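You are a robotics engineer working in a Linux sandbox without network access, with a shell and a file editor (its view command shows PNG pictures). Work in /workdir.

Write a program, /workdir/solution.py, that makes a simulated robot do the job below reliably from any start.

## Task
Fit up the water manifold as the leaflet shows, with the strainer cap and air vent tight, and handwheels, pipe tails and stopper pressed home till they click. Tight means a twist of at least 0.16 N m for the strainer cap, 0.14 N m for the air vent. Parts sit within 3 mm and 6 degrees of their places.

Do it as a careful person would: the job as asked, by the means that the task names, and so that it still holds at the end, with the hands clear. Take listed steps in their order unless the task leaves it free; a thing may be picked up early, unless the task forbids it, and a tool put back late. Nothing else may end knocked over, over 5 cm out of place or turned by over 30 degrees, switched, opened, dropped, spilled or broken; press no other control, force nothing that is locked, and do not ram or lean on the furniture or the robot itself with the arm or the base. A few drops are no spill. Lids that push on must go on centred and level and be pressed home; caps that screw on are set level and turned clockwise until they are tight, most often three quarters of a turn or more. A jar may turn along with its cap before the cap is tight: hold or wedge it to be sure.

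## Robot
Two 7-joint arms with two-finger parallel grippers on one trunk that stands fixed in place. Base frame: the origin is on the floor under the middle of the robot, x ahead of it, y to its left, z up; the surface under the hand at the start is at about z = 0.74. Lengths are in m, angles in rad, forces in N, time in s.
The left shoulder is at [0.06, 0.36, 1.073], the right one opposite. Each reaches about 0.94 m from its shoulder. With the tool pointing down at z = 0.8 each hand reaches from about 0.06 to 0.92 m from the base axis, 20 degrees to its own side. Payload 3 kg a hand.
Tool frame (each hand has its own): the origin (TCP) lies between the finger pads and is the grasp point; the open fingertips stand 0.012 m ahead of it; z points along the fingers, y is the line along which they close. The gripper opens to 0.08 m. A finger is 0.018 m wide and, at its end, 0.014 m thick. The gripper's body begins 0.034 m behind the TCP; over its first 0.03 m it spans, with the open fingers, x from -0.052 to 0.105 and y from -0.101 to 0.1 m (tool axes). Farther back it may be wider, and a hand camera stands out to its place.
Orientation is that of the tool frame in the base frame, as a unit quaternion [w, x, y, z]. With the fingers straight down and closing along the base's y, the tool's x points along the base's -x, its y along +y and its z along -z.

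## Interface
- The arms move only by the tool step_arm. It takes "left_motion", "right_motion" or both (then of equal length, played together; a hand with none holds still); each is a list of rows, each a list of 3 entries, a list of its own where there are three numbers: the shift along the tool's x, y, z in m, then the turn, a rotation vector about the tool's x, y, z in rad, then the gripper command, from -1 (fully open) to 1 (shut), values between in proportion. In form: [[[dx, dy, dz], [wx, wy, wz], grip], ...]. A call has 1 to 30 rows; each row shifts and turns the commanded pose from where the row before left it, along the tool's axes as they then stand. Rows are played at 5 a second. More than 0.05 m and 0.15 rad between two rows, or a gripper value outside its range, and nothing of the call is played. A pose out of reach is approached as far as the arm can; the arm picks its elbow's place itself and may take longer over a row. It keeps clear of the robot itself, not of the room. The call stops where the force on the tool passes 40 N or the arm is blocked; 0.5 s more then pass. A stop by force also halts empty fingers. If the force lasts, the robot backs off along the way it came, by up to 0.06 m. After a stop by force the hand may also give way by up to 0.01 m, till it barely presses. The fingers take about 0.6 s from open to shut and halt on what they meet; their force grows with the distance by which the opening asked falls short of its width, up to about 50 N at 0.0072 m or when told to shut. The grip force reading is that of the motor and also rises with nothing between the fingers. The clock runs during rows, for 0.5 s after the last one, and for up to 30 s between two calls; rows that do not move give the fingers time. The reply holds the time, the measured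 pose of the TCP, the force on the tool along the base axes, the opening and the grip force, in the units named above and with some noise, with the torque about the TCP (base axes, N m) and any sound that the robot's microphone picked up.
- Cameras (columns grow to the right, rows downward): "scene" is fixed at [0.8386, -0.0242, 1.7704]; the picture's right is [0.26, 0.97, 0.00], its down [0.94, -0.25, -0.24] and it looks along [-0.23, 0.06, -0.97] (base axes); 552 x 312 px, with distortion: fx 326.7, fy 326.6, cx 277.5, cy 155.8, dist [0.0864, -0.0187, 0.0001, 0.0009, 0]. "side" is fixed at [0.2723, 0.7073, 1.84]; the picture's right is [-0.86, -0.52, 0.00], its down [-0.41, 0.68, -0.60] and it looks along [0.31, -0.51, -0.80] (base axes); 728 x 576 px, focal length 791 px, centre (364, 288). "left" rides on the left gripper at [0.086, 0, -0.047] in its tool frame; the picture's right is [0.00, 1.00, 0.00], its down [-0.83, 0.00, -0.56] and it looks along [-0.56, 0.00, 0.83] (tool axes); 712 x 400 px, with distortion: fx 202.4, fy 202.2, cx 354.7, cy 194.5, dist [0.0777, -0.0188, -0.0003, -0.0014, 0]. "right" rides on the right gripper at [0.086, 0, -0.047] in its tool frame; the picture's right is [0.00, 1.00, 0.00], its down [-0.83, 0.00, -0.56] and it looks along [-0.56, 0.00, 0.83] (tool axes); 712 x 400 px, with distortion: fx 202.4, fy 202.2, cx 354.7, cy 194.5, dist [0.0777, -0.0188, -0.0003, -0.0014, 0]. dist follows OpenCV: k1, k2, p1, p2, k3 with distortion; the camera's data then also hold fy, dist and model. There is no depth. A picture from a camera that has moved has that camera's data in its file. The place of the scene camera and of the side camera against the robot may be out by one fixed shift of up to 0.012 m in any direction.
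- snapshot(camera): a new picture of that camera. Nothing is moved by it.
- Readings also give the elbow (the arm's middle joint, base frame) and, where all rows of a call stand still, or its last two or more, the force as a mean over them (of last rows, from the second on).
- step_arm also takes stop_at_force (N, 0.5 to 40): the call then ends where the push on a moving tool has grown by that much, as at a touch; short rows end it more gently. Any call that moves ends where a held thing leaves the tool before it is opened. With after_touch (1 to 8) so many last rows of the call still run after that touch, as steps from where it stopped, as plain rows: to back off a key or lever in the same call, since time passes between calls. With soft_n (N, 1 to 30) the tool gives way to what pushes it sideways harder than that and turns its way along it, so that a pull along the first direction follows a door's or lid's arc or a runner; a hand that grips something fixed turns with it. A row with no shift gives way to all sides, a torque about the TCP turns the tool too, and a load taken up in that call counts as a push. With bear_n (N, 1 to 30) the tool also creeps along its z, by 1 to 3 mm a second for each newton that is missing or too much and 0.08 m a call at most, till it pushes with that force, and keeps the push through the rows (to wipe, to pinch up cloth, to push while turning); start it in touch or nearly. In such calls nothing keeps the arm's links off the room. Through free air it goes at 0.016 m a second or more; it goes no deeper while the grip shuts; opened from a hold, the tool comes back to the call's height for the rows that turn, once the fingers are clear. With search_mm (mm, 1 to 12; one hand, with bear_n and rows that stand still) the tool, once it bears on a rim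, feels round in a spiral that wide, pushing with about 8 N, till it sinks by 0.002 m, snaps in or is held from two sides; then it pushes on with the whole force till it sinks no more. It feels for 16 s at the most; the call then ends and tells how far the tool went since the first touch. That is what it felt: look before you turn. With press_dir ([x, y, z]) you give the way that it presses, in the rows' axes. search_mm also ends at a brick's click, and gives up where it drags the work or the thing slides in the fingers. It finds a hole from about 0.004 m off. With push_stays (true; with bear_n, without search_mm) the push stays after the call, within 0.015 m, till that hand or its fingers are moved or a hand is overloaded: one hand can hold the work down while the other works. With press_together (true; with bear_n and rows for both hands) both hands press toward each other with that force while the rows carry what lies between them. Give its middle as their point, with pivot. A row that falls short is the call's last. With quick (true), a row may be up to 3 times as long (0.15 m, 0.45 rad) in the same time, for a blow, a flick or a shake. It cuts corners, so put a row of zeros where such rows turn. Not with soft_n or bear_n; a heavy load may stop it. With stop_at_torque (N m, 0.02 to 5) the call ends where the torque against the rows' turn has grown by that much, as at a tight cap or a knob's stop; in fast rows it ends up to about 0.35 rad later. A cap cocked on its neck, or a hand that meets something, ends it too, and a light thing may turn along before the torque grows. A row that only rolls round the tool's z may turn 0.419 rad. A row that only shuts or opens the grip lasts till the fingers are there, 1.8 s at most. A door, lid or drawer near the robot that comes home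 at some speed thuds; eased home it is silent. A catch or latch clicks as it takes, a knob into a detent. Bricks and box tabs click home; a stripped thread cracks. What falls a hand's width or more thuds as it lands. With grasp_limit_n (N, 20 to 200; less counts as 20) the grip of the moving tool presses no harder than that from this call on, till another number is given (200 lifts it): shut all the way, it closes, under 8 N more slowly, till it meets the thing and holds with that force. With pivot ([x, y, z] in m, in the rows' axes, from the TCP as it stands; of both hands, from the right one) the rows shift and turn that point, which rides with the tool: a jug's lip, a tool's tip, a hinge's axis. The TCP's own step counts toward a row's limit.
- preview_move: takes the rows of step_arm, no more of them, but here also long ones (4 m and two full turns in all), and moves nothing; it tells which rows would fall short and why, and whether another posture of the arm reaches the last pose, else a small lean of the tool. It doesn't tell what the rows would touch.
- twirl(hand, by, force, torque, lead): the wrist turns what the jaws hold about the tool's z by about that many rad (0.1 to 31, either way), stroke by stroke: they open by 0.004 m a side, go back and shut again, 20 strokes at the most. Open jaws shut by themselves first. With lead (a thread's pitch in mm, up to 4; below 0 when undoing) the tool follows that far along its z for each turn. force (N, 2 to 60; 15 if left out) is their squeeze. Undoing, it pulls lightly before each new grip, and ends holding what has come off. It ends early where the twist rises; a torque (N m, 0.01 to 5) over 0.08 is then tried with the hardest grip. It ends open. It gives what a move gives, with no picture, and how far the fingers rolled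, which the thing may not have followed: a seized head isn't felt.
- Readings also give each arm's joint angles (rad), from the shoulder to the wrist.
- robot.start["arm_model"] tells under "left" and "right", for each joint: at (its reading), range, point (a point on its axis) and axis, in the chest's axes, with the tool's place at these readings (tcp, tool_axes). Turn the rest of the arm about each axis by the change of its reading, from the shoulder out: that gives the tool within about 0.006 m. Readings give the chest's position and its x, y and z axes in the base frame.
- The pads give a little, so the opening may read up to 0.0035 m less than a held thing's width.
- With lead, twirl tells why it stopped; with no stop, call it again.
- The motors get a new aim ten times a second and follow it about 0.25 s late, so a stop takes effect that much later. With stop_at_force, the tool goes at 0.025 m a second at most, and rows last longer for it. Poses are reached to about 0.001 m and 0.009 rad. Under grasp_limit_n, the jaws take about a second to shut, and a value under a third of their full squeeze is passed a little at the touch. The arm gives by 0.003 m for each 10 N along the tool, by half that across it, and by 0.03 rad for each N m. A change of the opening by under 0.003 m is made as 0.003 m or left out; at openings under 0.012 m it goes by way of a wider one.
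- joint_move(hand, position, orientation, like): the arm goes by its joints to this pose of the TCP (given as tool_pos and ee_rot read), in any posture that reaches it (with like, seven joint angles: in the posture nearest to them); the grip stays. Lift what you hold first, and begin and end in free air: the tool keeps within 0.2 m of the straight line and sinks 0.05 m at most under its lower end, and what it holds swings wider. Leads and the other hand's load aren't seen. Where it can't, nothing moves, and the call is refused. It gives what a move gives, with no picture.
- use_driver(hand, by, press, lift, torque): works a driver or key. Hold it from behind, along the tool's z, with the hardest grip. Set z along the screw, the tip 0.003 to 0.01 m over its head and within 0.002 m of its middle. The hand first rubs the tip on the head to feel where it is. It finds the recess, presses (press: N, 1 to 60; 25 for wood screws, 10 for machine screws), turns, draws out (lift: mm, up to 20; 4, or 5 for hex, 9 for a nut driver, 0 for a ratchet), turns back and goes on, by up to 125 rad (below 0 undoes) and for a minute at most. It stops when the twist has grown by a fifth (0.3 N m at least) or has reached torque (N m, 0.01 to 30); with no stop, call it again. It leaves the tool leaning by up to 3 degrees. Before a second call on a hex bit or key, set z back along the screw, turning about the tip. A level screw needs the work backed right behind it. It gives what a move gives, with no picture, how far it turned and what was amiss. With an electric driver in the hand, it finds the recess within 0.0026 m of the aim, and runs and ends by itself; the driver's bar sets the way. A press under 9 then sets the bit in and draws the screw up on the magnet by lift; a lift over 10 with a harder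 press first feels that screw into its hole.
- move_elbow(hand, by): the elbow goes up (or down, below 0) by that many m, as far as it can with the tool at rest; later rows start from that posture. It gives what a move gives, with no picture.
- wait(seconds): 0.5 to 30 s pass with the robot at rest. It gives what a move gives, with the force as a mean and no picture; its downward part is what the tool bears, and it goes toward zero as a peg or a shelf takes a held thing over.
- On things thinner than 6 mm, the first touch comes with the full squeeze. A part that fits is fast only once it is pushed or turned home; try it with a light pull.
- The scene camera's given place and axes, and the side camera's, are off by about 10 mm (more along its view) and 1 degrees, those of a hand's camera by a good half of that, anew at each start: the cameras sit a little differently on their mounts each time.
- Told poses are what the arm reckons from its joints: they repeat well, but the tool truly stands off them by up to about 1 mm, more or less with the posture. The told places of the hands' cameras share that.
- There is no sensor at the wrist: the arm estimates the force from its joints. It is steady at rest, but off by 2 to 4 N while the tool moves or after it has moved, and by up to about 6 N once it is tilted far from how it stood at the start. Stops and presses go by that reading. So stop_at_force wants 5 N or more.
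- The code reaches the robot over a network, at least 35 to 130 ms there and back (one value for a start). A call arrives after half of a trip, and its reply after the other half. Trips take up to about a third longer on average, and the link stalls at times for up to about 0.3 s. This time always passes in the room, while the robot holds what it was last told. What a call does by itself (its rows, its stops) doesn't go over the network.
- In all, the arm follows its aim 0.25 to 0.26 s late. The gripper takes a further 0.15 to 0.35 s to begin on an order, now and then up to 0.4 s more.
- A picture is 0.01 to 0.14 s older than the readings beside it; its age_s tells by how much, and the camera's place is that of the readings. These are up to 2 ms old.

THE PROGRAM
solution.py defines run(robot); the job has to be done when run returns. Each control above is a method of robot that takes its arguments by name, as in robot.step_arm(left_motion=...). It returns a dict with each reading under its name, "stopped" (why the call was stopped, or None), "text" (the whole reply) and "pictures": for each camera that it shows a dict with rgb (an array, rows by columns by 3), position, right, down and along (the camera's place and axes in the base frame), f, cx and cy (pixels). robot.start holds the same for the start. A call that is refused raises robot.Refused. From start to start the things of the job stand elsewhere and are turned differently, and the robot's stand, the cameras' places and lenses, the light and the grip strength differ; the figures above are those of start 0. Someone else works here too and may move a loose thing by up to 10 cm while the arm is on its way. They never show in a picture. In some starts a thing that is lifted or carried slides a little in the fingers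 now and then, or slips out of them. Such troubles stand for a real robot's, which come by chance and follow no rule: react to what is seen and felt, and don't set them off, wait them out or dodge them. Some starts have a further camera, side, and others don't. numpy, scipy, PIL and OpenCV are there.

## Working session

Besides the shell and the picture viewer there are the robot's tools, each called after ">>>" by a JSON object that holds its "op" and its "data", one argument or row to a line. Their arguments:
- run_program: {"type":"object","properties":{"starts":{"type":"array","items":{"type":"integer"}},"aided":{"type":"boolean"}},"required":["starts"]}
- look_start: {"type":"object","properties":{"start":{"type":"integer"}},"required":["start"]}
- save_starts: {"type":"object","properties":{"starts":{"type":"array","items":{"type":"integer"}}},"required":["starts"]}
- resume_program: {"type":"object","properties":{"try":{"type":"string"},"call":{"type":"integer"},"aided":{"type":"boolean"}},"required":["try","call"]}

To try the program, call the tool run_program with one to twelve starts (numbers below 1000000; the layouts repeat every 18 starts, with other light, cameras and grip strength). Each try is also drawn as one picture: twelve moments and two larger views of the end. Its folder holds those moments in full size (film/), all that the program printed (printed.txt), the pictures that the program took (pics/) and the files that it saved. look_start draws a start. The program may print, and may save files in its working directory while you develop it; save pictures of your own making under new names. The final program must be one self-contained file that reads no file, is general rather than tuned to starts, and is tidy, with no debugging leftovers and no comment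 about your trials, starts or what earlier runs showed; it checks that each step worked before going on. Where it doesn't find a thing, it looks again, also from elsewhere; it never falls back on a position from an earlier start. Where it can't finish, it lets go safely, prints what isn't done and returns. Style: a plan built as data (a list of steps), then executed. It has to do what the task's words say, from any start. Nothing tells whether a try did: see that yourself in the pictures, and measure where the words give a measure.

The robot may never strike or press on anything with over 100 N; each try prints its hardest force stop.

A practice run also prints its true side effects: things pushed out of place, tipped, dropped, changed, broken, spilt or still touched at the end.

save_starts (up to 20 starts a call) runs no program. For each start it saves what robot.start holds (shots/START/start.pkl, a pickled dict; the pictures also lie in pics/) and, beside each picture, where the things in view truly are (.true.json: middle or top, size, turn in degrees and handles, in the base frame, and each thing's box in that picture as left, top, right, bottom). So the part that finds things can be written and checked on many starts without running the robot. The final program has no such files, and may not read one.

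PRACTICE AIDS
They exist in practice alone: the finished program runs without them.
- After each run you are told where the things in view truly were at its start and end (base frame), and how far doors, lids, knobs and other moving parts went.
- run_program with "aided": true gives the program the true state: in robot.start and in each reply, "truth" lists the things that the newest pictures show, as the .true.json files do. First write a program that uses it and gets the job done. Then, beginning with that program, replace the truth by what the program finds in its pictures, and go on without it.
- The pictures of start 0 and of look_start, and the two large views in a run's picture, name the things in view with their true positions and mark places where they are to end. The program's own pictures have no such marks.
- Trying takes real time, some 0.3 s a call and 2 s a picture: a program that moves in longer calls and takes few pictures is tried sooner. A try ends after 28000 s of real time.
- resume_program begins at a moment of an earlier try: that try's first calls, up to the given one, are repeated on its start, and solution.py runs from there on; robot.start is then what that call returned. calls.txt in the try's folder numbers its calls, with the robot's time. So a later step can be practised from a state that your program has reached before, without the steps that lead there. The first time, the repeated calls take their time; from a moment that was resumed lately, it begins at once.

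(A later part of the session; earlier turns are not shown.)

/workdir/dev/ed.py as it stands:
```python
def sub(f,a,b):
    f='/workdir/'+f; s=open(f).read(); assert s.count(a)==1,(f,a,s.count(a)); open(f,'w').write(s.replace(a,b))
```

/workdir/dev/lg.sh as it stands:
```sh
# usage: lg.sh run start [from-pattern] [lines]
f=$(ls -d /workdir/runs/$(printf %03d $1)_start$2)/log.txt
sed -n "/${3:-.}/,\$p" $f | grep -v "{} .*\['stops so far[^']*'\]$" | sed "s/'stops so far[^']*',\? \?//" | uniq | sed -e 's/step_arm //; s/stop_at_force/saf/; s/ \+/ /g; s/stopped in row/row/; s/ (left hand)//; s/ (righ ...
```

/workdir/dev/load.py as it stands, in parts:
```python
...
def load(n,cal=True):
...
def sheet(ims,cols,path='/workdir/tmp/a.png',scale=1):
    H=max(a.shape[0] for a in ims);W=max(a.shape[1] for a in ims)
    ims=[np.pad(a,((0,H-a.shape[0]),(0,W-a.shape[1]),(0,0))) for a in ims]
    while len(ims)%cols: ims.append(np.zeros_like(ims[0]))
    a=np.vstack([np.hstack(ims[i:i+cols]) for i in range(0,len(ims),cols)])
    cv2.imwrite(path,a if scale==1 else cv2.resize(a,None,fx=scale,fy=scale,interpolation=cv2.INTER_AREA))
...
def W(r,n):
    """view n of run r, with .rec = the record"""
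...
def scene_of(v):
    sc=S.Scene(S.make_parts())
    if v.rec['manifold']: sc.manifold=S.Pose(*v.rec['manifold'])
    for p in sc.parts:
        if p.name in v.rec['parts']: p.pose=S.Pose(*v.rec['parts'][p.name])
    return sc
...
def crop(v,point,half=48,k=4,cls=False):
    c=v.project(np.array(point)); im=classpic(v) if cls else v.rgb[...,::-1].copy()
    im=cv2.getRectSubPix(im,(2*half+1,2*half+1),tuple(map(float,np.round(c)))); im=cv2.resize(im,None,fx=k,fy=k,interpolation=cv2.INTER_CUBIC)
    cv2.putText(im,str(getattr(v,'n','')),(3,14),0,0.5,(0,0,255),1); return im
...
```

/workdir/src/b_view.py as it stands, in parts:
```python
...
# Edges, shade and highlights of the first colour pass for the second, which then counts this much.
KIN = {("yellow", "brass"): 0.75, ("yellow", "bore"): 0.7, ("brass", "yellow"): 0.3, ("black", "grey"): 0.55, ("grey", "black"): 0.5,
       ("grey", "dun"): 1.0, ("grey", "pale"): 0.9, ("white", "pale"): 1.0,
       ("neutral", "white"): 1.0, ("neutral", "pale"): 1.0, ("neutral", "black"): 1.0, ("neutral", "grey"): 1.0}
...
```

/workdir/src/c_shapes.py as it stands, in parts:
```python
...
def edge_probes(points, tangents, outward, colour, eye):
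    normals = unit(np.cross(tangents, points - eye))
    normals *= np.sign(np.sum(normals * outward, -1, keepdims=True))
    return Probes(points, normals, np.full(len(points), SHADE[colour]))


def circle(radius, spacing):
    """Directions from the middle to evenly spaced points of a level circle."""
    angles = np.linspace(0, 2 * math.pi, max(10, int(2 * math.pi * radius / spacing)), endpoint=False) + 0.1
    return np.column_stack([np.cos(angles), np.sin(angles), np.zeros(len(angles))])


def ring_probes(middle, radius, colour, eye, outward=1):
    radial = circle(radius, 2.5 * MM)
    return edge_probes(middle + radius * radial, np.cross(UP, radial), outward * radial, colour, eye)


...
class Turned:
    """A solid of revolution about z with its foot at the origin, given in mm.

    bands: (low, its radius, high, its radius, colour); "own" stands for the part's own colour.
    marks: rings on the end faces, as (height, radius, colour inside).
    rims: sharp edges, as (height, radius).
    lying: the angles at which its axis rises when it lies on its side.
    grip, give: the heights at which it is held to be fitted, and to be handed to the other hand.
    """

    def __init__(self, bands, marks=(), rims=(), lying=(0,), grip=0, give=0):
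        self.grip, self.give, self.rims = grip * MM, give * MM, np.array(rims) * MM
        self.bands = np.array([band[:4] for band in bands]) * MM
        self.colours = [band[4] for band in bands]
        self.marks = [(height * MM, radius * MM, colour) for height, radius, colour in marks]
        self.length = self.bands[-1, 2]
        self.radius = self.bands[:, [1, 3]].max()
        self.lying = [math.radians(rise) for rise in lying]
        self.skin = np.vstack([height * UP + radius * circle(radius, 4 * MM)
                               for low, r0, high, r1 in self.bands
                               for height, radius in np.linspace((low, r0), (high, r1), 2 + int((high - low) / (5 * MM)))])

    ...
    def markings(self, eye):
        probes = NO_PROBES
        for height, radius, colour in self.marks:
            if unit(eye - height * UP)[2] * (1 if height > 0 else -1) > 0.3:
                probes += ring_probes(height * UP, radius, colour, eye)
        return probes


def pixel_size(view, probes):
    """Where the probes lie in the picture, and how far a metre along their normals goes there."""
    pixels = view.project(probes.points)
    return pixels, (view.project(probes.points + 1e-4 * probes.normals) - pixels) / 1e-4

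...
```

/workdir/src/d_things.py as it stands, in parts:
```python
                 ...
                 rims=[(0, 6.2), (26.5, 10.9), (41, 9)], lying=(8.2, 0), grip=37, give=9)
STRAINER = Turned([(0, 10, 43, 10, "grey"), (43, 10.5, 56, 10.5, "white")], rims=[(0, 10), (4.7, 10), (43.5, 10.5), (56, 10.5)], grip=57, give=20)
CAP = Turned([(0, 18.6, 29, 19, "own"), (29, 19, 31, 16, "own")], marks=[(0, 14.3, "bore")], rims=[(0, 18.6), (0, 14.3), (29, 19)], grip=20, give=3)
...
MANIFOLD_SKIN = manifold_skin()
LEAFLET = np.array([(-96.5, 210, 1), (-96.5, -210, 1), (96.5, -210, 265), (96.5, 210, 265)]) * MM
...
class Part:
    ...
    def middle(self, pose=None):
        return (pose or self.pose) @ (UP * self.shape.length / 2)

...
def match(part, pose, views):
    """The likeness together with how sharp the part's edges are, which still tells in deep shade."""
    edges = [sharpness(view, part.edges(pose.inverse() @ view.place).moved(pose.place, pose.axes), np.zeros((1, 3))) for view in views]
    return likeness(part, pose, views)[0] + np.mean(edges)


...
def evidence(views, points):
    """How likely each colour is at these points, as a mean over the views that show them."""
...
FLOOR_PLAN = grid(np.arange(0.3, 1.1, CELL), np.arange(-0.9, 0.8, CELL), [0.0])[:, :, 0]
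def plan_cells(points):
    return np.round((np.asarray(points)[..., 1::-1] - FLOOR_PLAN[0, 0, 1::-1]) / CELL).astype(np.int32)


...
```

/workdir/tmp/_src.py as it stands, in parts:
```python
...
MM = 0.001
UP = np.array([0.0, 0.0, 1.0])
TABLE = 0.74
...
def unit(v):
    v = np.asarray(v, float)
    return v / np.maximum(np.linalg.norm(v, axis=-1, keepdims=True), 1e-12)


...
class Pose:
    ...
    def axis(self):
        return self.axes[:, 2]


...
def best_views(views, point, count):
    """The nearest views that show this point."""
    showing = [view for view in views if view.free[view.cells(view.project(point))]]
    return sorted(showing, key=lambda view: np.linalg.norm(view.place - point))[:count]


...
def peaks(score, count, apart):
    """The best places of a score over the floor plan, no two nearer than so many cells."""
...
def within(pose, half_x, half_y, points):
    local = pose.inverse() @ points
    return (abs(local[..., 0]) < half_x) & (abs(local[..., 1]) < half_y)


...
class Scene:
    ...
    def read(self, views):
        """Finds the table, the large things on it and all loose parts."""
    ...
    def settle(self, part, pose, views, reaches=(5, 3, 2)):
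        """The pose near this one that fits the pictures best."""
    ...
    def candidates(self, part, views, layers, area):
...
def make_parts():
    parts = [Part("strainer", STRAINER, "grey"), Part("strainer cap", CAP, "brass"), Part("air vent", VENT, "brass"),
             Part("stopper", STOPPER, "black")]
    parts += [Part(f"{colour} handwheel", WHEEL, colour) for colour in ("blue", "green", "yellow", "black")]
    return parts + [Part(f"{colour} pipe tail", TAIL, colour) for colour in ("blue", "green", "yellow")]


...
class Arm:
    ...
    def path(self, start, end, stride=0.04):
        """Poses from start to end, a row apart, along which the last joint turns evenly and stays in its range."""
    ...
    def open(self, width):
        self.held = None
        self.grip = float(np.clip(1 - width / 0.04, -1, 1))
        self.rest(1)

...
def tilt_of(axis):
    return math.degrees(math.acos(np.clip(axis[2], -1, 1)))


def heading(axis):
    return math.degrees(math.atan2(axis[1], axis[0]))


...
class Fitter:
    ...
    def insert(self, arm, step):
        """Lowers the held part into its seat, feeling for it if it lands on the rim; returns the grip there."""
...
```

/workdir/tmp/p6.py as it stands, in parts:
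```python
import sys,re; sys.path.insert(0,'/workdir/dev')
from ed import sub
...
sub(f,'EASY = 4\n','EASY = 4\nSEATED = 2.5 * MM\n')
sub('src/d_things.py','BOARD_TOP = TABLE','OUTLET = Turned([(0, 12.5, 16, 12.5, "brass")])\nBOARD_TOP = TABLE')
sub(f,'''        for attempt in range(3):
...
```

>>> {"op": "run_program", "data": {
  "starts": [2,4,6,12],
  "aided": true
}}

```text
start 2: the program ran to its end; ended at 1867 s after 785 calls; force stops 1, the hardest at 44 N; side effects: none; picture: runs/026_start2/film.png
truly, at the start (base frame, m): water manifold middle [0.567, -0.051, 0.776], turned -4.0 degrees; strainer middle [0.651, 0.263, 0.776], turned -18.0 degrees; strainer cap middle [0.709, 0.257, 0.763], turned 160.0 degrees; air vent middle [0.627, 0.134, 0.762], turned 160.0 degrees; handwheel middle [0.481, 0.1, 0.753], turned 86.0 degrees; pipe tail middle [0.664, -0.45, 0.798], turned -81.0 degrees; handwheel middle [0.641, 0.305, 0.761], turned -91.0 degrees; pipe tail middle [0.564, -0.335, 0.798], turned -81.0 degrees; handwheel middle [0.77, 0.295, 0.761], turned 143.0 degrees; pipe tail middle [0.643, -0.322, 0.798], turned -81.0 degrees; handwheel middle [0.695, 0.193, 0.761], turned -118.0 degrees; blanking stopper middle [0.612, -0.41, 0.759], turned 69.0 degrees; valve parts board middle [0.65, 0.245, 0.744], turned -91.0 degrees; leaflet middle [0.914, -0.077, 0.873], turned -88.0 degrees; pipe board middle [0.653, -0.381, 0.752], turned -81.0 degrees
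truly, at the end (base frame, m): water manifold middle [0.567, -0.051, 0.776], turned -4.0 degrees; strainer middle [0.451, -0.008, 0.792], turned -18.0 degrees; strainer cap middle [0.45, -0.008, 0.812], turned 145.0 degrees; air vent middle [0.694, -0.025, 0.822], turned -15.0 degrees; handwheel middle [0.502, -0.011, 0.816], turned 74.0 degrees; pipe tail middle [0.497, -0.081, 0.834], turned -80.0 degrees; handwheel middle [0.55, -0.015, 0.816], turned -92.0 degrees; pipe tail middle [0.545, -0.085, 0.834], turned -17.0 degrees; handwheel middle [0.597, -0.018, 0.816], turned 141.0 degrees; pipe tail middle [0.593, -0.088, 0.834], turned -85.0 degrees; handwheel middle [0.645, -0.022, 0.816], turned -120.0 degrees; blanking stopper middle [0.62, -0.054, 0.759], turned -178.0 degrees; orange work t-shirt middle [0.612, -0.669, 0.784], its own corners (two of the hem, then the upper outer ends) [[0.62, -0.762, 0.743], [0.594, -0.658, 0.742], [0.741, -0.749, 0.752], [0.553, -0.737, 0.741]], the middle of its top edge [0.644, -0.558, 0.745], 12% lying open; pipe board middle [0.654, -0.381, 0.752], turned -81.0 degrees; valve parts board middle [0.65, 0.245, 0.744], turned -91.0 degrees
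truly, parts that move: tile snapper lever turns from 0 (shut) to 55 (open) degrees: -0 at the start, -0 to -0 on the way, -0 at the end
GIVEUP stopper the manifold is not where it was

start 4: the program ran to its end; ended at 1731 s after 737 calls; force stops 2, the hardest at 44 N; side effects: manifold air vent on the floor; picture: runs/026_start4/film.png
truly, at the start (base frame, m): water manifold middle [0.594, -0.153, 0.776], turned -168.0 degrees; strainer middle [0.681, 0.091, 0.776], turned -57.0 degrees; strainer cap middle [0.591, 0.213, 0.763], turned 112.0 degrees; air vent middle [0.598, 0.298, 0.754], turned -103.0 degrees; handwheel middle [0.417, 0.03, 0.753], turned 117.0 degrees; pipe tail middle [0.635, -0.548, 0.798], turned -96.0 degrees; handwheel middle [0.646, 0.209, 0.761], turned -86.0 degrees; pipe tail middle [0.569, -0.411, 0.798], turned -96.0 degrees; handwheel middle [0.627, 0.033, 0.761], turned 45.0 degrees; pipe tail middle [0.649, -0.419, 0.798], turned -96.0 degrees; handwheel middle [0.6, 0.108, 0.761], turned 118.0 degrees; blanking stopper middle [0.611, -0.498, 0.759], turned -18.0 degrees; pipe board middle [0.643, -0.479, 0.752], turned -96.0 degrees; valve parts board middle [0.659, 0.15, 0.744], turned -86.0 degrees; leaflet middle [0.921, -0.187, 0.873], turned -90.0 degrees
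truly, at the end (base frame, m): water manifold middle [0.594, -0.153, 0.776], turned -168.0 degrees; strainer middle [0.719, -0.163, 0.792], turned -60.0 degrees; strainer cap middle [0.719, -0.163, 0.812], turned 49.0 degrees; air vent middle [0.877, 0.529, 0.014], turned 13.0 degrees; handwheel middle [0.668, -0.173, 0.816], turned 87.0 degrees; pipe tail middle [0.654, -0.105, 0.834], turned -99.0 degrees; handwheel middle [0.621, -0.183, 0.816], turned -70.0 degrees; pipe tail middle [0.607, -0.114, 0.834], turned -99.0 degrees; handwheel middle [0.574, -0.192, 0.816], turned 43.0 degrees; pipe tail middle [0.56, -0.124, 0.834], turned -172.0 degrees; handwheel middle [0.527, -0.202, 0.816], turned 117.0 degrees; blanking stopper middle [0.513, -0.134, 0.805], turned -99.0 degrees; pipe board middle [0.643, -0.479, 0.752], turned -96.0 degrees; orange work t-shirt middle [0.612, -0.769, 0.784], its own corners (two of the hem, then the upper outer ends) [[0.62, -0.862, 0.743], [0.594, -0.758, 0.742], [0.741, -0.849, 0.752], [0.553, -0.837, 0.741]], the middle of its top edge [0.644, -0.658, 0.745], 12% lying open
GIVEUP air vent the fingers shut at 0 mm on the air vent

start 6: the program ran to its end; ended at 2365 s after 918 calls; force stops 2, the hardest at 41 N; side effects: none; picture: runs/026_start6/film.png
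truly, at the start (base frame, m): water manifold middle [0.623, -0.066, 0.776], turned -90.0 degrees; strainer middle [0.664, 0.319, 0.776], turned -31.0 degrees; strainer cap middle [0.763, 0.245, 0.763], turned -144.0 degrees; air vent middle [0.824, 0.19, 0.762], turned 98.0 degrees; handwheel middle [0.822, 0.439, 0.753], turned -42.0 degrees; pipe tail middle [0.681, -0.479, 0.798], turned -82.0 degrees; handwheel middle [0.753, 0.319, 0.761], turned -125.0 degrees; pipe tail middle [0.582, -0.363, 0.798], turned -82.0 degrees; handwheel middle [0.567, 0.235, 0.753], turned 2.0 degrees; pipe tail middle [0.662, -0.351, 0.798], turned -82.0 degrees; handwheel middle [0.656, 0.274, 0.761], turned -103.0 degrees; blanking stopper middle [0.722, -0.411, 0.759], turned -169.0 degrees; valve parts board middle [0.714, 0.265, 0.744], turned -93.0 degrees; pipe board middle [0.67, -0.41, 0.752], turned -82.0 degrees
truly, at the end (base frame, m): water manifold middle [0.623, -0.066, 0.776], turned -90.0 degrees; strainer middle [0.665, 0.373, 0.758], turned 36.0 degrees; strainer cap middle [0.658, 0.054, 0.812], turned -142.0 degrees; air vent middle [0.657, -0.191, 0.822], turned 95.0 degrees; handwheel middle [0.658, 0.002, 0.816], turned -165.0 degrees; pipe tail middle [0.588, 0.002, 0.834], turned -156.0 degrees; handwheel middle [0.658, -0.046, 0.816], turned -177.0 degrees; pipe tail middle [0.554, -0.147, 0.756], turned -136.0 degrees; handwheel middle [0.616, -0.073, 0.776], turned 23.0 degrees; pipe tail middle [0.587, -0.094, 0.834], turned -81.0 degrees; handwheel middle [0.657, -0.142, 0.816], turned -75.0 degrees; blanking stopper middle [0.587, -0.142, 0.805], turned 124.0 degrees; orange work t-shirt middle [0.662, -0.669, 0.784], its own corners (two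 of the hem, then the upper outer ends) [[0.67, -0.762, 0.743], [0.644, -0.658, 0.742], [0.791, -0.749, 0.752], [0.603, -0.737, 0.741]], the middle of its top edge [0.694, -0.558, 0.745], 12% lying open; pipe board middle [0.67, -0.41, 0.752], turned -82.0 degrees
GIVEUP strainer the strainer is nowhere to be seen
GIVEUP yellow handwheel the yellow handwheel is nowhere to be seen
GIVEUP green pipe tail the fingers cannot get at the green pipe tail

start 12: the program ran to its end; ended at 2498 s after 1042 calls; force stops 4, the hardest at 50 N; side effects: none; picture: runs/026_start12/film.png
truly, at the start (base frame, m): water manifold middle [0.684, -0.096, 0.776], turned 179.0 degrees; strainer middle [0.757, 0.248, 0.776], turned -88.0 degrees; strainer cap middle [0.723, 0.16, 0.763], turned -82.0 degrees; air vent middle [0.723, 0.1, 0.762], turned 85.0 degrees; handwheel middle [0.832, 0.008, 0.753], turned 67.0 degrees; pipe tail middle [0.705, -0.49, 0.798], turned -90.0 degrees; handwheel middle [0.682, 0.241, 0.761], turned -88.0 degrees; pipe tail middle [0.625, -0.36, 0.798], turned -90.0 degrees; handwheel middle [0.608, 0.265, 0.761], turned 142.0 degrees; pipe tail middle [0.705, -0.36, 0.798], turned -90.0 degrees; handwheel middle [0.655, 0.144, 0.761], turned -34.0 degrees; blanking stopper middle [0.648, -0.479, 0.758], turned 0.0 degrees; valve parts board middle [0.694, 0.181, 0.744], turned -88.0 degrees
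truly, at the end (base frame, m): water manifold middle [0.684, -0.096, 0.776], turned 178.0 degrees; strainer middle [0.466, -0.207, 0.751], turned -80.0 degrees; strainer cap middle [0.803, -0.134, 0.812], turned 177.0 degrees; air vent middle [0.558, -0.127, 0.822], turned -119.0 degrees; handwheel middle [0.751, -0.133, 0.816], turned -118.0 degrees; pipe tail middle [0.753, -0.063, 0.834], turned -89.0 degrees; handwheel middle [0.703, -0.131, 0.816], turned -20.0 degrees; pipe tail middle [0.705, -0.061, 0.834], turned 88.0 degrees; handwheel middle [0.655, -0.13, 0.816], turned -110.0 degrees; pipe tail middle [0.657, -0.06, 0.834], turned -92.0 degrees; handwheel middle [0.607, -0.129, 0.816], turned -36.0 degrees; blanking stopper middle [0.609, -0.059, 0.805], turned 128.0 degrees; orange work t-shirt middle [0.662, -0.719, 0.784], its own corners (two of the hem, then the upper outer ends) [[0.67, -0.812, 0.743], [0.644, -0.708, 0.742], [0.791, -0.799, 0.752], [0.603, -0.787, 0.741]], the middle of its top edge [0.694, -0.608, 0.745], 12% lying open; pipe board middle [0.705, -0.42, 0.752], turned -90.0 degrees
GIVEUP strainer the strainer is nowhere to be seen
```

```bash
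cd /workdir; cat > dev/drops.sh <<'E'
for f in "$@"; do echo $f; grep -h "DROP\|^Setback\|GIVEUP" $f/log.txt | grep -v "no longer between" | sed -e 's/^\[[0-9]*|[0-9]*\] *//; s/AFTERDROP [a-z ]* w/  -> w/; s/ yaw.*//; s/; trying again.//; s/Setback: /     ! /; s/handwheel/wheel/; s/pipe tail/tail/; s/  */ /g' | tr '\n' ' ' | sed 's/DROP /\n/g' | cut -c1-${W:-330}; echo; done
E
bash dev/drops.sh runs/026_start*
```

```text
runs/026_start12

strainer [672.4 24.1 829.2]  -> w15-39 truth ([0.618, 0.022, 0.751], 90) found ([0.617, 0.021, 0.752], 89)  ! the strainer is no longer where it was  ! the strainer is nowhere to be seen GIVEUP strainer the strainer is nowhere to be seen 
strainer cap [673.4 -2. 867.6]  -> w105-119 truth ([0.649, 0.025, 0.755], 0) found ([0.649, 0.024, 0.755], 0) 
air vent [529.9 -12.3 892.6]  -> w124-138 truth ([0.316, -0.028, 0.754], 90) found ([0.316, -0.028, 0.754], 90) 
blue wheel [716.8 119.4 918.9]  -> w152-166 truth ([0.752, 0.021, 0.755], 66) found ([0.752, 0.02, 0.755], 67) 
green wheel [686.6 178.1 880.4]  -> w176-190 truth ([0.683, 0.241, 0.761], 0) found ([0.683, 0.24, 0.761], 0) 
green tail [ 654.7 -249.7 943.9]  -> w203-217 truth ([0.539, -0.22, 0.747], 90) found ([0.539, -0.221, 0.747], 90)  ! the green tail did not click 
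stopper [533.8 -17.6 930. ]  -> w244-258 truth ([0.298, -0.14, 0.751], 91) found ([0.298, -0.141, 0.751], 91) 

runs/026_start2

strainer [541.2 111.5 905.4]  -> w15-29 truth ([0.598, 0.194, 0.776], 0) found ([0.599, 0.193, 0.777], 0) 
strainer [536. 106.8 906.7]  -> w30-44 truth ([0.593, 0.187, 0.776], 0) found ([0.594, 0.186, 0.777], 0)  ! the fingers shut at 0 mm on the air vent 
air vent [775.9 445.4 784.7]  -> w68-82 truth ([0.75, 0.396, 0.754], 90) found ([0.752, 0.396, 0.754], 91) 
yellow wheel [616.4 17.3 881.3]  -> w95-109 truth ([0.658, 0.096, 0.753], 0) found ([0.659, 0.096, 0.753], 0) 
green tail [545.7 -85.8 914.8]  -> w119-133 truth ([0.564, -0.108, 0.756], 90) found ([0.564, -0.109, 0.757], 89) 
stopper [641.8 -91.5 872.7]  -> w149-173 truth ([0.62, -0.054, 0.759], 81) found None 
yellow tail [ 601.6 -128.9 930.2]  -> w174-198 truth ([0.627, -0.249, 0.79], 0) found ([0.627, -0.25, 0.79], 0) GIVEUP stopper the manifold is not where it was 

runs/026_start4

strainer cap [631.5 100.5 885.2]  -> w18-42 truth ([0.648, 0.327, 0.755], 0) found ([0.648, 0.328, 0.755], 0)  ! the fingers shut at 0 mm on the air vent  ! the fingers shut at 0 mm on the air vent GIVEUP air vent the fingers shut at 0 mm on the air vent 
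green wheel [640. 106.7 882. ]  -> w102-116 truth ([0.638, 0.154, 0.761], 0) found ([0.638, 0.155, 0.762], 0) 
yellow tail [ 596. -234. 943.5]  -> w132-146 truth ([0.603, -0.277, 0.752], 84) found ([0.604, -0.277, 0.752], 83) 
stopper [635.5 96.1 897.8]  -> w160-174 truth ([0.676, 0.009, 0.75], 83) found ([0.675, 0.011, 0.752], 93) 

runs/026_start6

strainer [664.7 281.3 906.2]  -> w15-39 truth ([0.658, 0.345, 0.759], 90) found ([0.658, 0.345, 0.76], 93)  ! the strainer is no longer where it was 
strainer [690.1 370.5 792.4]  -> w69-93 truth ([0.665, 0.373, 0.758], 90) found None GIVEUP strainer the strainer is nowhere to be seen 
air vent [793.7 179.9 891.6]  -> w101-115 truth ([0.82, 0.19, 0.762], 90) found ([0.82, 0.191, 0.762], 90) 
yellow wheel [658.4 -94. 864.4]  -> w130-154 truth ([0.616, -0.073, 0.776], 143) found None GIVEUP yellow wheel the yellow handwheel is nowhere to be seen 
blue tail [ 680.9 -480.5 959. ]  -> w161-175 truth ([0.68, -0.44, 0.756], 90) found ([0.68, -0.441, 0.756], 90) 
green tail [586.7 -99.1 930.4]  -> w185-199 truth ([0.554, -0.147, 0.756], 90) found ([0.554, -0.147, 0.756], 90) 
stopper [ 744.8 -340.1 825.5]  -> w201-215 truth ([0.819, -0.401, 0.75], 81) found ([0.82, -0.401, 0.75], 80)  ! the fingers cannot get at the green tail  ! the fingers cannot get at the green tail GIVEUP green tail the fingers cannot get at the green pipe tail 
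```

```bash
cd /workdir; W=210 bash dev/lg.sh 26 4 "DROP strainer cap" 60 | grep -v "depth\|saf': 6\|mm ->" | head -40; echo; W=210 bash dev/lg.sh 26 2 "==== air vent" 9
```

```text
[63|130] DROP strainer cap [631.5 100.5 885.2] yaw -20 tilt 0.1
Setback: the strainer cap is no longer between the fingers; trying again.
[66|134] survey 
[130|278] survey -> manifold [ 595.67 -152.39 740. ] strainer cap [648.0, 328.0, 755.0]; air vent None; stopper [613.0, -499.0, 759.0]; blue handwheel [417.0, 30.0, 754.0]; green handwheel [645.0, 210.0, 762.0]
[130|278] AFTERDROP strainer cap w18-42 truth ([0.648, 0.327, 0.755], 0) found ([0.648, 0.328, 0.755], 0)
[130|278] fit ==================== strainer cap
[135|301] confirm -> w42 True [648.04 328.46 739.73] T [0.04 1.46 0.23] tilt 0
[135|301] take left strainer cap [648. 328.5 762.7] yaw -120 tilt 10.0 cost 0.8 w 38/54
[138|306] . left {'saf': 9} [648.8 328.3 762.9] F [-0.1, 1.0, 0.3] o 0.054 []
[140|309] put_down left for right
[142|314] check_hold -> w43 ok hold [ 4.48 -0. 23.04] z[-0.18 0. -0.98] T [0.22 2.02 0.41] tilt 0
[143|317] . left {'saf': 5} [577.1 -13. 763.1] F [0.1, 1.1, 0.5] o 0.0372 ['row 13 FORCE']
[145|320] put_down -> [575.9 -12.1 824.3] yaw -120 tilt 10.0
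[150|333] confirm -> w44 True [577.02 -15.34 739.88] z[-0. -0. 1.] T [ 0.01 -1.36 0.38] tilt 0
[150|333] take right strainer cap [577. -15.4 759.9] yaw 60 tilt 0.1 cost 1.6 w 38/54
[153|339] . right {'saf': 9} [575.5 -16.2 759.7] F [-0.2, 0.4, 0.5] o 0.0536 []
[157|345] check_hold -> w45 ok hold [-0.35 0. 19.94] z[ 0. -0. -1.] T [ 0.39 -1.56 -0.16] tilt 1
[161|418] . twirl right {'by': 31, 'force': 20, 'torque': 0.32, 'lead': 1.5} [ 719.6 -163.8 817.7] F [0.6, 0.2, 0.0] o 0.0576 ['fingers rolled: 18.675', 'strokes: 7']
[162|441] . twirl right {'by': 31, 'force': 20, 'torque': 0.32, 'lead': 1.5} [ 719.6 -163.6 818.3] F [0.1, 0.3, 0.1] o 0.0572 ['fingers rolled: 0.017', 'strokes: 2', 'stopped: the twist at the wrist rose to the
[166|445] see_in_seat -> w46 rise -0.9 T [ 0.54 -0.24 -1.35] tilt 0
[166|445] fit ==================== air vent
[166|445] regrip 
[171|457] see_in_seat -> w47 rise -1.0 T [-398.35 -739.64 806.05] tilt 90
[171|457] take left air vent [ 478.6 -210.6 831. ] yaw -0 tilt 0.0 cost 0.7 w 28/44
[174|462] . left {'saf': 9} [ 479.2 -211.4 830.7] F [-1.9, -1.3, 1.1] o 0.044 []
Setback: the fingers shut at 0 mm on the air vent; trying again.
[177|466] survey 
[239|614] survey -> manifold [ 595.5 -152.27 740. ] air vent None; stopper [613.0, -499.0, 759.0]; blue handwheel [417.0, 30.0, 754.0]; green handwheel [645.0, 210.0, 762.0]; yellow handwheel [627.0, 33.0, 762.
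[239|614] fit ==================== air vent
[239|614] regrip 
[244|640] see_in_seat -> w72 rise -1.3 T [-398.38 -739.56 805.66] tilt 90
[244|640] take left air vent [ 478.6 -210.6 830.7] yaw -0 tilt 0.0 cost 0.7 w 28/44
[247|646] . left {'saf': 9} [ 479.3 -211.5 829.8] F [0.9, -1.1, 1.0] o 0.044 []
Setback: the fingers shut at 0 mm on the air vent; trying again.
[250|650] survey 
[312|795] survey -> manifold [ 595.65 -152.43 740. ] air vent None; stopper [613.0, -499.0, 759.0]; blue handwheel [417.0, 30.0, 754.0]; green handwheel [645.0, 210.0, 762.0]; yellow handwheel [627.0, 33.0, 761
[312|795] fit ==================== air vent
[312|795] regrip 
[317|820] see_in_seat -> w97 rise -0.6 T [-398.37 -739.79 806.45] tilt 90
[317|820] take left air vent [ 478.6 -210.8 831.4] yaw -0 tilt 0.0 cost 0.7 w 28/44

[168|437] fit ==================== air vent
[173|446] confirm -> w51 True [646.26 154.9 761.29] z[-0.71 -0.7 -0.02] T [ 1.27 -0.7 -1.13] tilt 91
[173|446] take left air vent [634.1 143. 762.2] yaw -136 tilt 0.9 cost 1.2 w 28/44
[176|453] . left {'saf': 9} [633.2 143.4 761.6] F [0.0, 0.4, 0.1] o 0.0437 []
Setback: the fingers shut at 0 mm on the air vent; trying again.
[179|457] survey 
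[213|522] survey -> manifold [567.64 -51.55 740. ] air vent [679.0, 222.0, 762.0]; stopper [612.0, -411.0, 760.0]; blue handwheel [482.0, 99.0, 754.0]; green handwheel [642.0, 305.0, 762.0]; yellow handwheel [7
[213|522] fit ==================== air vent
[220|554] confirm -> w67 True [693.11 245.88 761.72] z[-0.52 -0.85 -0.02] T [ 1.54 -0.02 -0.71] tilt 90
```

```bash
cd /workdir; W=200 bash dev/lg.sh 26 12 "AFTERDROP strainer" 12; W=200 bash dev/lg.sh 26 6 "AFTERDROP strainer" 14; cd dev; cat > tst.py <<'E'
from load import *
from S import *
cases=[('25s84',17,41,(0.704,0.008,0.751)),('26s12',15,39,(0.618,0.022,0.751)),('26s12',39,43,(0.618,0.022,0.751)),('26s12',105,119,(0.466,-0.207,0.751)),('26s6',15,39,(0.658,0.345,0.759)),('26s6',39,43,(0.658,0.345,0.759)),('26s6',69,93,(0.665,0.373,0.758))]
if __name__=='__main__':
    ims=[]
    for r,a,b,c in cases:
        vs=[W(r,n) for n in range(a,b)]; c=np.array(c); near=best_views(vs,c,5)
        for v in near: ims.append(cv2.resize(crop(v,c,int(9/np.linalg.norm(v.place-c)),1),(190,190),interpolation=cv2.INTER_CUBIC))
        ims+=[ims[-1]*0]*(5-len(near))
    sheet([ims[5*i+j] for j in range(5) for i in range(len(cases))],len(cases))
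E
python tst.py
```

```text
[113|249] AFTERDROP strainer w15-39 truth ([0.618, 0.022, 0.751], 90) found ([0.617, 0.021, 0.752], 89)
[113|249] fit ==================== strainer
[124|286] confirm -> w42 True [646.37 19.08 751.66] z[-1. 0.05 -0.02] T [ 0.41 -1.54 0.19] tilt 90
[124|286] take left strainer [618.4 20.5 754. ] yaw -93 tilt 0.0 cost 2.9 w 56/72
[127|292] . left {'saf': 9} [617.9 21.6 753.9] F [-1.2, -0.8, 0.8] o 0.0718 []
[129|294] put_down left for left
[131|299] check_hold -> w43 ok hold [-0.32 28. 2.48] z[ 0. -1. 0.02] T [ 0.57 -1.43 0.7 ] tilt 90
[132|302] . left {'saf': 5} [ 466.7 -214.9 753.8] F [-1.2, -1.6, 1.2] o 0.0559 ['row 13 FORCE']
[134|304] put_down -> [ 467. -215.2 813.5] yaw -80 tilt 0.1
[143|323] confirm -> w47 None None 
Setback: the strainer is no longer where it was; trying again.
[145|326] survey 
[111|250] AFTERDROP strainer w15-39 truth ([0.658, 0.345, 0.759], 90) found ([0.658, 0.345, 0.76], 93)
[111|250] fit ==================== strainer
[123|294] confirm -> w42 None None 
Setback: the strainer is no longer where it was; trying again.
[125|297] survey 
[187|440] survey -> manifold [623.17 -66.56 740. ] strainer [658.0, 345.0, 760.0]; strainer cap [764.0, 245.0, 763.0]; air vent [822.0, 190.0, 762.0]; stopper [722.0, -411.0, 759.0]; blue handwheel [8
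[187|440] fit ==================== strainer
[195|479] confirm -> w68 True [664.81 318.02 759.63] z[-0.24 0.97 -0.01] T [0.03 0.19 0.26] tilt 90
[195|479] take left strainer [663.8 321.9 762. ] yaw -76 tilt 0.0 cost 1.5 w 20/36
[198|490] . left {'saf': 9} [662.9 321.9 761.5] F [0.4, 0.1, -0.8] o 0.0357 []
[200|493] put_down left for left
[202|497] . wait right {'seconds': 1} [ 449.3 -498.8 1050.6] F [-1.5, 1.4, 0.8] o 0.08 []
[202|497] DROP strainer [690.1 370.5 792.4] yaw -35 tilt 0.2
Setback: the strainer is no longer between the fingers; trying again.
```

View /workdir/tmp/a.png

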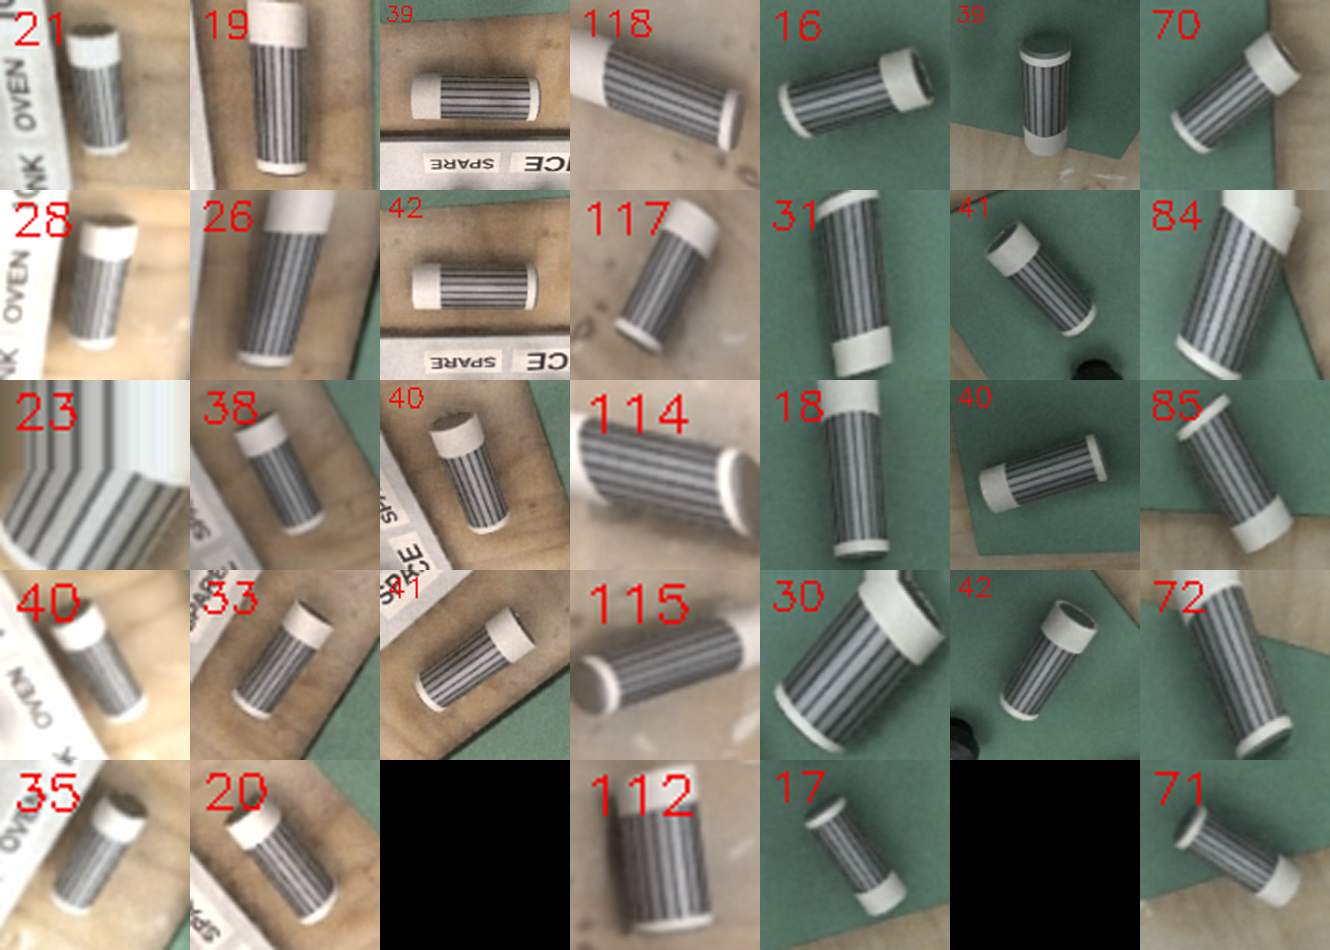

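```bash
cd /workdir; cp -r src /workdir/tmp/src_before_belts; cat > /tmp/e.py <<'E'
import sys; sys.path.insert(0,'/workdir/dev')
from ed import sub
sub('src/b_view.py','''("black", "grey"): 0.55, ("grey", "black"): 0.5,
       ("grey", "dun"): 1.0, ("grey", "pale"): 0.9, ("white", "pale"): 1.0,''','''("black", "grey"): 0.55, ("white", "pale"): 1.0,
       ("grey", "black"): 1.0, ("grey", "dun"): 1.0, ("grey", "pale"): 1.0,''')
sub('src/c_shapes.py','''                probes += ring_probes(height * UP, radius, colour, eye)
        return probes
''','''                probes += ring_probes(height * UP, radius, colour, eye)
        for height, radius, below, above in self.belts:
            radial = circle(radius, 2.5 * MM)
            radial = radial[radial @ unit(eye - height * UP) > 0.3]
            for colour, outward in (below, UP), (above, -UP):
                probes += edge_probes(height * UP + radius * radial, np.cross(UP, radial), outward, colour, eye)
        return probes
''')
sub('src/c_shapes.py','''    rims: sharp''','''    belts: lines round the side where the colour changes, as (height, radius, colour below, colour above).
    rims: sharp''')
sub('src/c_shapes.py','marks=(), rims=()','marks=(), belts=(), rims=()')
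sub('src/c_shapes.py','''        self.length = self''','''        self.belts = [(height * MM, radius * MM, below, above) for height, radius, below, above in belts]
        self.length = self''')
sub('src/d_things.py','''STRAINER = Turned([(0, 10, 43, 10, "grey"), (43, 10.5, 56, 10.5, "white")], rims=[(0, 10), (4.7, 10), (43.5, 10.5), (56, 10.5)], grip=57, give=20)''',
'''STRAINER = Turned([(0, 10, 4.5, 10, "neutral"), (4.5, 10, 43, 10, "own"), (43, 10.5, 56, 10.5, "neutral")], belts=[(43.5, 10.5, "grey", "white")],
                  rims=[(0, 10), (4.7, 10), (43.5, 10.5), (56, 10.5)], grip=57, give=20)''')
E
python /tmp/e.py; cd dev; cat > tst2.py <<'E'
from load import *
from S import *
from tst import cases
def cands(sc,p,vs):
    layers = [evidence(vs, FLOOR_PLAN + (TABLE + h) * UP) for h in (0.014, 0.026, 0.058)]
    taken = sc.table * 0
    for cell in plan_cells(sc.manifold @ MANIFOLD_SKIN): cv2.circle(taken, tuple(int(k) for k in cell), 1, 1, -1)
    area = (sc.table > taken) & ~within(sc.leaflet, -LEAFLET[0, 0], LEAFLET[0, 1], FLOOR_PLAN)
    return sorted(sc.candidates(p,vs,layers,area),key=lambda e:-e[0])
if __name__=='__main__':
  scs={}
  for r,a,b,c in cases:
    vs=[W(r,n) for n in range(a,b)]; c=np.array(c)
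    if r not in scs: scs[r]=Scene(make_parts()); scs[r].find=lambda *a:None; scs[r].read(vs)
    sc=scs[r]; p=sc.parts[0]; o=cands(sc,p,vs)
    print(r,a,' | '.join(f"{s:.2f}/{match(p,q,best_views(vs,c,5)):.2f} e{np.linalg.norm(p.middle(q)-c)*1e3:.0f} h{heading(q.axis):.0f} t{tilt_of(q.axis):.0f}" for s,_,q in o[:6]),flush=True)
E
python tst2.py
```

```text
25s84 17 0.62/0.95 e2 h-180 t89 | 0.45/0.69 e5 h-0 t100 | 0.38/0.11 e490 h177 t72 | 0.33/0.07 e491 h-5 t99 | 0.27/0.45 e4 h166 t90 | 0.22/0.33 e20 h114 t82
26s12 15 0.86/1.18 e2 h177 t88 | 0.79/1.10 e2 h175 t87 | 0.45/0.63 e7 h-3 t92 | 0.31/0.11 e504 h-178 t74 | 0.20/0.17 e501 h8 t96 | 0.19/0.11 e501 h-174 t80
26s12 39 0.78/1.13 e2 h176 t90 | 0.42/0.61 e8 h-3 t91 | 0.37/0.66 e2 h-3 t91 | 0.26/0.44 e5 h177 t91 | 0.26/0.47 e4 h166 t96 | 0.20/0.38 e4 h-12 t81
26s12 105 0.59/0.89 e1 h-170 t91 | 0.58/0.89 e1 h-170 t91 | 0.24/0.41 e325 h-172 t81 | 0.24/0.41 e324 h-173 t81 | 0.19/0.36 e332 h12 t85 | 0.14/0.16 e646 h-176 t92
26s6 15 0.74/1.07 e1 h104 t89 | 0.74/1.07 e2 h104 t89 | 0.44/0.61 e7 h-76 t94 | 0.23/0.00 e755 h44 t94 | 0.17/0.00 e750 h0 t0 | 0.17/0.00 e750 h0 t180
26s6 39 0.62/1.01 e1 h104 t90 | 0.61/0.98 e1 h103 t89 | 0.43/0.64 e7 h-76 t92 | 0.43/0.64 e7 h-76 t92 | 0.28/0.29 e217 h0 t89 | 0.25/0.25 e219 h179 t90
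26s6 69 0.68/0.97 e1 h126 t91 | 0.64/0.94 e1 h125 t93 | 0.33/0.55 e1 h-54 t87 | 0.25/0.00 e790 h-135 t93 | 0.22/0.00 e782 h42 t99 | 0.21/0.00 e778 h0 t180
```

```bash
cd /workdir/dev; cat bench_seat.py; cat > tst3.py <<'E'
from load import *
from S import *
from tst2 import cands
runs=[os.path.basename(d).lstrip('0').replace('_start','s') for d in sorted(glob.glob('/workdir/runs/02[45]_start*'))][int(sys.argv[1])::2]
for r in runs:
    vs=[W(r,n) for n in range(15)]; known=scene_of(vs[14]); sc=Scene(make_parts()); sc.find=lambda *a:None; sc.read(vs[:14]); p=sc.parts[0]; c=known.parts[0].middle()
    o=cands(sc,p,vs[:14]); far=[s for s,_,q in o if np.linalg.norm(p.middle(q)-c)>0.01 or q.axis[2]<0.9]
    q=sc.settle(p,known.parts[0].pose,vs[14:],(6,3,2))
    print(r,f"{o[0][0]:.2f} e{np.linalg.norm(p.middle(o[0][2])-c)*1e3:.1f} t{tilt_of(o[0][2].axis):.0f} alt {max(far+[0]):.2f} | close {match(p,q,vs[14:]):.2f} e{np.linalg.norm(p.middle(q)-c)*1e3:.1f}",flush=True)
E
(python tst3.py 0 > ../tmp/o1 2>&1 & python tst3.py 1 > ../tmp/o2 2>&1; wait); cat ../tmp/o1 ../tmp/o2
```

```text
"""see_in_seat on saved first views: true seat (should give 0) and a seat taken 8 mm too low (should give 8)."""
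from load import *
from S import *
import re
steps={s.part:s for ss in leaflet_plan() for s in ss}
def cases():
    for d in sorted(glob.glob('/workdir/runs/019_start*')+glob.glob('/workdir/runs/020_start*')):
        r=os.path.basename(d).replace('_start','s').lstrip('0'); name=None; mm=[]
        for l in open(d+'/log.txt'):
            if '=====' in l: name=l.split('= ')[-1].strip(); mm=[]
            if 'heard: snap' in l or 'twirl' in l or 'depth ->' in l: mm=[]
            if m:=re.search(r'measure_manifold -> w(\d+) .*?\[ ?([-\d.]+) +([-\d.]+) *\] yaw ([-\d.]+)',l): mm.append(m.groups())
            if 'see_in_seat ->' in l and mm:
                n,x,y,yaw=mm[0]; yield r,int(n),name,Pose(np.array([float(x)/1e3,float(y)/1e3,TABLE]),turn(UP*math.radians(float(yaw))))
if __name__=='__main__':
    out=[]
    for r,n,name,m in cases():
        v=W(r,n); sc=scene_of(v); part=next(p for p in sc.parts if p.name==name); old=sc.manifold
        sk=[m@MANIFOLD_SKIN]+[p.pose@p.shape.skin for p in sc.parts if p.pose and p is not part]
        v.screen(np.vstack(sk)); v.shades; v.slopes
        out.append((r,n,name,m,v.rec['call'],v))
    print(len(out))
    def old(part,step,seat,views):
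        rises=np.arange(0, step.home, 2 * MM)[:, None] * UP
        seen = seat.shifted(rises[np.argmax(likeness(part, seat, views, rises) - 5 * rises[:, 2])])
        seen = Pose(*refine(views, part.probes, seen.place, seen.axes, freedom((0.5, 0.5, 4), (1, 1, 0)), (6, 3, 2)))
        return (seen.place - seat.place)[2],likeness(part, seen, views)[0]
    def new(part,step,seat,views,pen=5):
        def cut(p): return p[p.points[:,2]>step.home+4*MM]
        rises=np.arange(0, step.home, 2 * MM)[:, None] * UP
        score=0
        for view in views:
            eye=seat.inverse()@view.place
            f,s=agreement(view,cut(part.probes(eye)).moved(seat.place,seat.axes),rises)
            e=cut(part.edges(eye)); e=e[abs(e.normals[:,2])>0.15]
            score=score+f/(s+4)+sharpness(view,e.moved(seat.place,seat.axes),rises)
        seen = seat.shifted(rises[np.argmax(score/len(views) - pen * rises[:, 2])])
        seen = Pose(*refine(views, lambda eye: cut(part.probes(eye)), seen.place, seen.axes, freedom((0.5, 0.5, 4), (1, 1, 0)), (6, 3, 2)))
        return (seen.place - seat.place)[2],likeness(part, seen, views)[0]
    def now(part,step,seat,views): return rise_in_seat(part,seat,step.home,views) or -1,1
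    for f in (now,):
        res={}
        for r,n,name,m,call,v in out:
            step=steps[name]; part=part_named(name); seat=standing(m@(step.mouth-UP*step.home))
            k=name.split()[-1] if 'cap' in name or ' ' in name else name
            res.setdefault(k,[]).append((f(part,step,seat,[v])+f(part,step,seat.shifted(-7*MM*UP),[v]),r,n))
        for k,a in res.items():
            x=np.array([b[0] for b in a])*[1e3,1,1e3,1]
            print(f.__name__,k,len(a),'rise',np.percentile(x[:,0],[0,10,50,90,100]).round(1),'like',x[:,1].min().round(2),'low seat',np.percentile(x[:,2],[0,10,50,90,100]).round(1),[(b[1],b[2],round(b[0][0]*1e3,1)) for b in a if abs(b[0][0])>0.0025])
24s83 0.81 e0.2 t0 alt 0.57 | close 1.08 e0.5
24s88 0.83 e0.2 t0 alt 0.53 | close 1.04 e0.7
24s90 0.78 e0.4 t0 alt 0.50 | close 1.02 e1.1
25s75 0.65 e0.3 t0 alt 0.32 | close 0.74 e1.2
25s77 0.80 e0.8 t0 alt 0.49 | close 0.99 e1.1
25s79 0.81 e0.2 t0 alt 0.53 | close 0.87 e0.4
25s81 0.76 e0.1 t0 alt 0.45 | close 0.99 e0.5
25s84 0.83 e0.4 t0 alt 0.53 | close 1.19 e0.6
25s87 0.24 e738.1 t180 alt 0.24 | close 1.22 e0.4
24s86 0.80 e0.3 t0 alt 0.51 | close 1.17 e0.7
24s89 0.77 e0.3 t0 alt 0.54 | close 1.13 e0.7
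25s74 0.33 e681.2 t83 alt 0.33 | close 0.74 e1.0
25s76 0.83 e0.3 t0 alt 0.53 | close 1.08 e0.9
25s78 0.61 e0.2 t0 alt 0.39 | close 0.80 e0.5
25s80 0.72 e0.2 t0 alt 0.46 | close 0.75 e0.7
25s82 0.80 e0.4 t0 alt 0.53 | close 1.00 e0.6
25s85 0.73 e0.2 t0 alt 0.43 | close 0.98 e0.6
```

```bash
cd /workdir/dev; cat > tst4.py <<'E'
from load import *
from S import *
from tst import cases
data=[]
for r in ('25s87','25s74','25s75','25s78','25s80','24s86'):
    vs=[W(r,n) for n in range(15)]; data.append((r,vs[:14],scene_of(vs[14]).parts[0].middle(),vs[14]))
for r,a,b,c in cases:
    if b-a>10: data.append((r,[W(r,n) for n in range(a,b)],np.array(c),None))
out=[]
for r,vs,c,v in data:
    sc=Scene(make_parts()); sc.find=lambda *a:None; sc.read(vs)
    layers = [evidence(vs, FLOOR_PLAN + (TABLE + h) * UP) for h in (0.014, 0.026, 0.058)]
    taken = sc.table * 0
    for cell in plan_cells(sc.manifold @ MANIFOLD_SKIN): cv2.circle(taken, tuple(int(k) for k in cell), 1, 1, -1)
    area = (sc.table > taken) & ~within(sc.leaflet, -LEAFLET[0, 0], LEAFLET[0, 1], FLOOR_PLAN)
    out.append((r,layers,area,c))
pickle.dump(out,open('/workdir/tmp/seeds.pkl','wb'))
sheet([crop(v,c,40,4,k) for k in (0,1) for r,vs,c,v in data if v],6,scale=0.7)
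E
python tst4.py; cat > tst5.py <<'E'
from load import *
from S import *
B=lambda a,s: cv2.GaussianBlur(a,(0,0),s)
for r,L,area,c in pickle.load(open('/workdir/tmp/seeds.pkl','rb')):
    collar=cv2.dilate(B(L[0]['white'],1),np.ones((13,13),np.uint8)); spot=lambda a: np.maximum(a-B(a,6),0)
    S_={'wg':L[2]['white']*L[1]['grey'],'WG':np.sqrt(spot(L[2]['white'])*spot(L[1]['grey'])),'gc':L[0]['grey']*collar,'Gc':spot(L[0]['grey'])*collar,'G':spot(L[0]['grey']),'G1':spot(L[1]['grey'])}
    o=[]
    for k,s in S_.items():
        pk=peaks(B(s*area,1.3),20,6); i=next((i for i,(a,q) in enumerate(pk) if np.linalg.norm((q-c)[:2])<0.014),None)
        o.append(f"{k} {i} {pk[i][0]:.2f}" if i is not None else f'{k} -')
    print(r,' | '.join(o))
E
python tst5.py
```

```text
25s87 wg 4 0.58 | WG 0 0.59 | gc - | Gc 10 0.19 | G 2 0.52 | G1 -
25s74 wg 4 0.46 | WG 0 0.51 | gc - | Gc 16 0.16 | G 4 0.40 | G1 6 0.40
25s75 wg 0 0.68 | WG 0 0.62 | gc - | Gc 3 0.25 | G 2 0.62 | G1 1 0.56
25s78 wg 0 0.58 | WG 0 0.55 | gc - | Gc 9 0.19 | G 2 0.49 | G1 -
25s80 wg 0 0.71 | WG 0 0.64 | gc 18 0.31 | Gc 2 0.23 | G 2 0.61 | G1 2 0.57
24s86 wg 0 0.63 | WG 0 0.62 | gc - | Gc 14 0.18 | G 2 0.55 | G1 7 0.51
25s84 wg 12 0.33 | WG 3 0.19 | gc 0 0.65 | Gc 0 0.42 | G 3 0.45 | G1 -
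26s12 wg - | WG - | gc 0 0.68 | Gc 0 0.43 | G 3 0.48 | G1 5 0.45
26s12 wg - | WG - | gc 0 0.71 | Gc 0 0.48 | G 3 0.52 | G1 -
26s6 wg - | WG 2 0.23 | gc 1 0.56 | Gc 0 0.39 | G 2 0.53 | G1 7 0.47
26s6 wg - | WG 3 0.26 | gc 1 0.59 | Gc 0 0.40 | G 2 0.53 | G1 5 0.46
```

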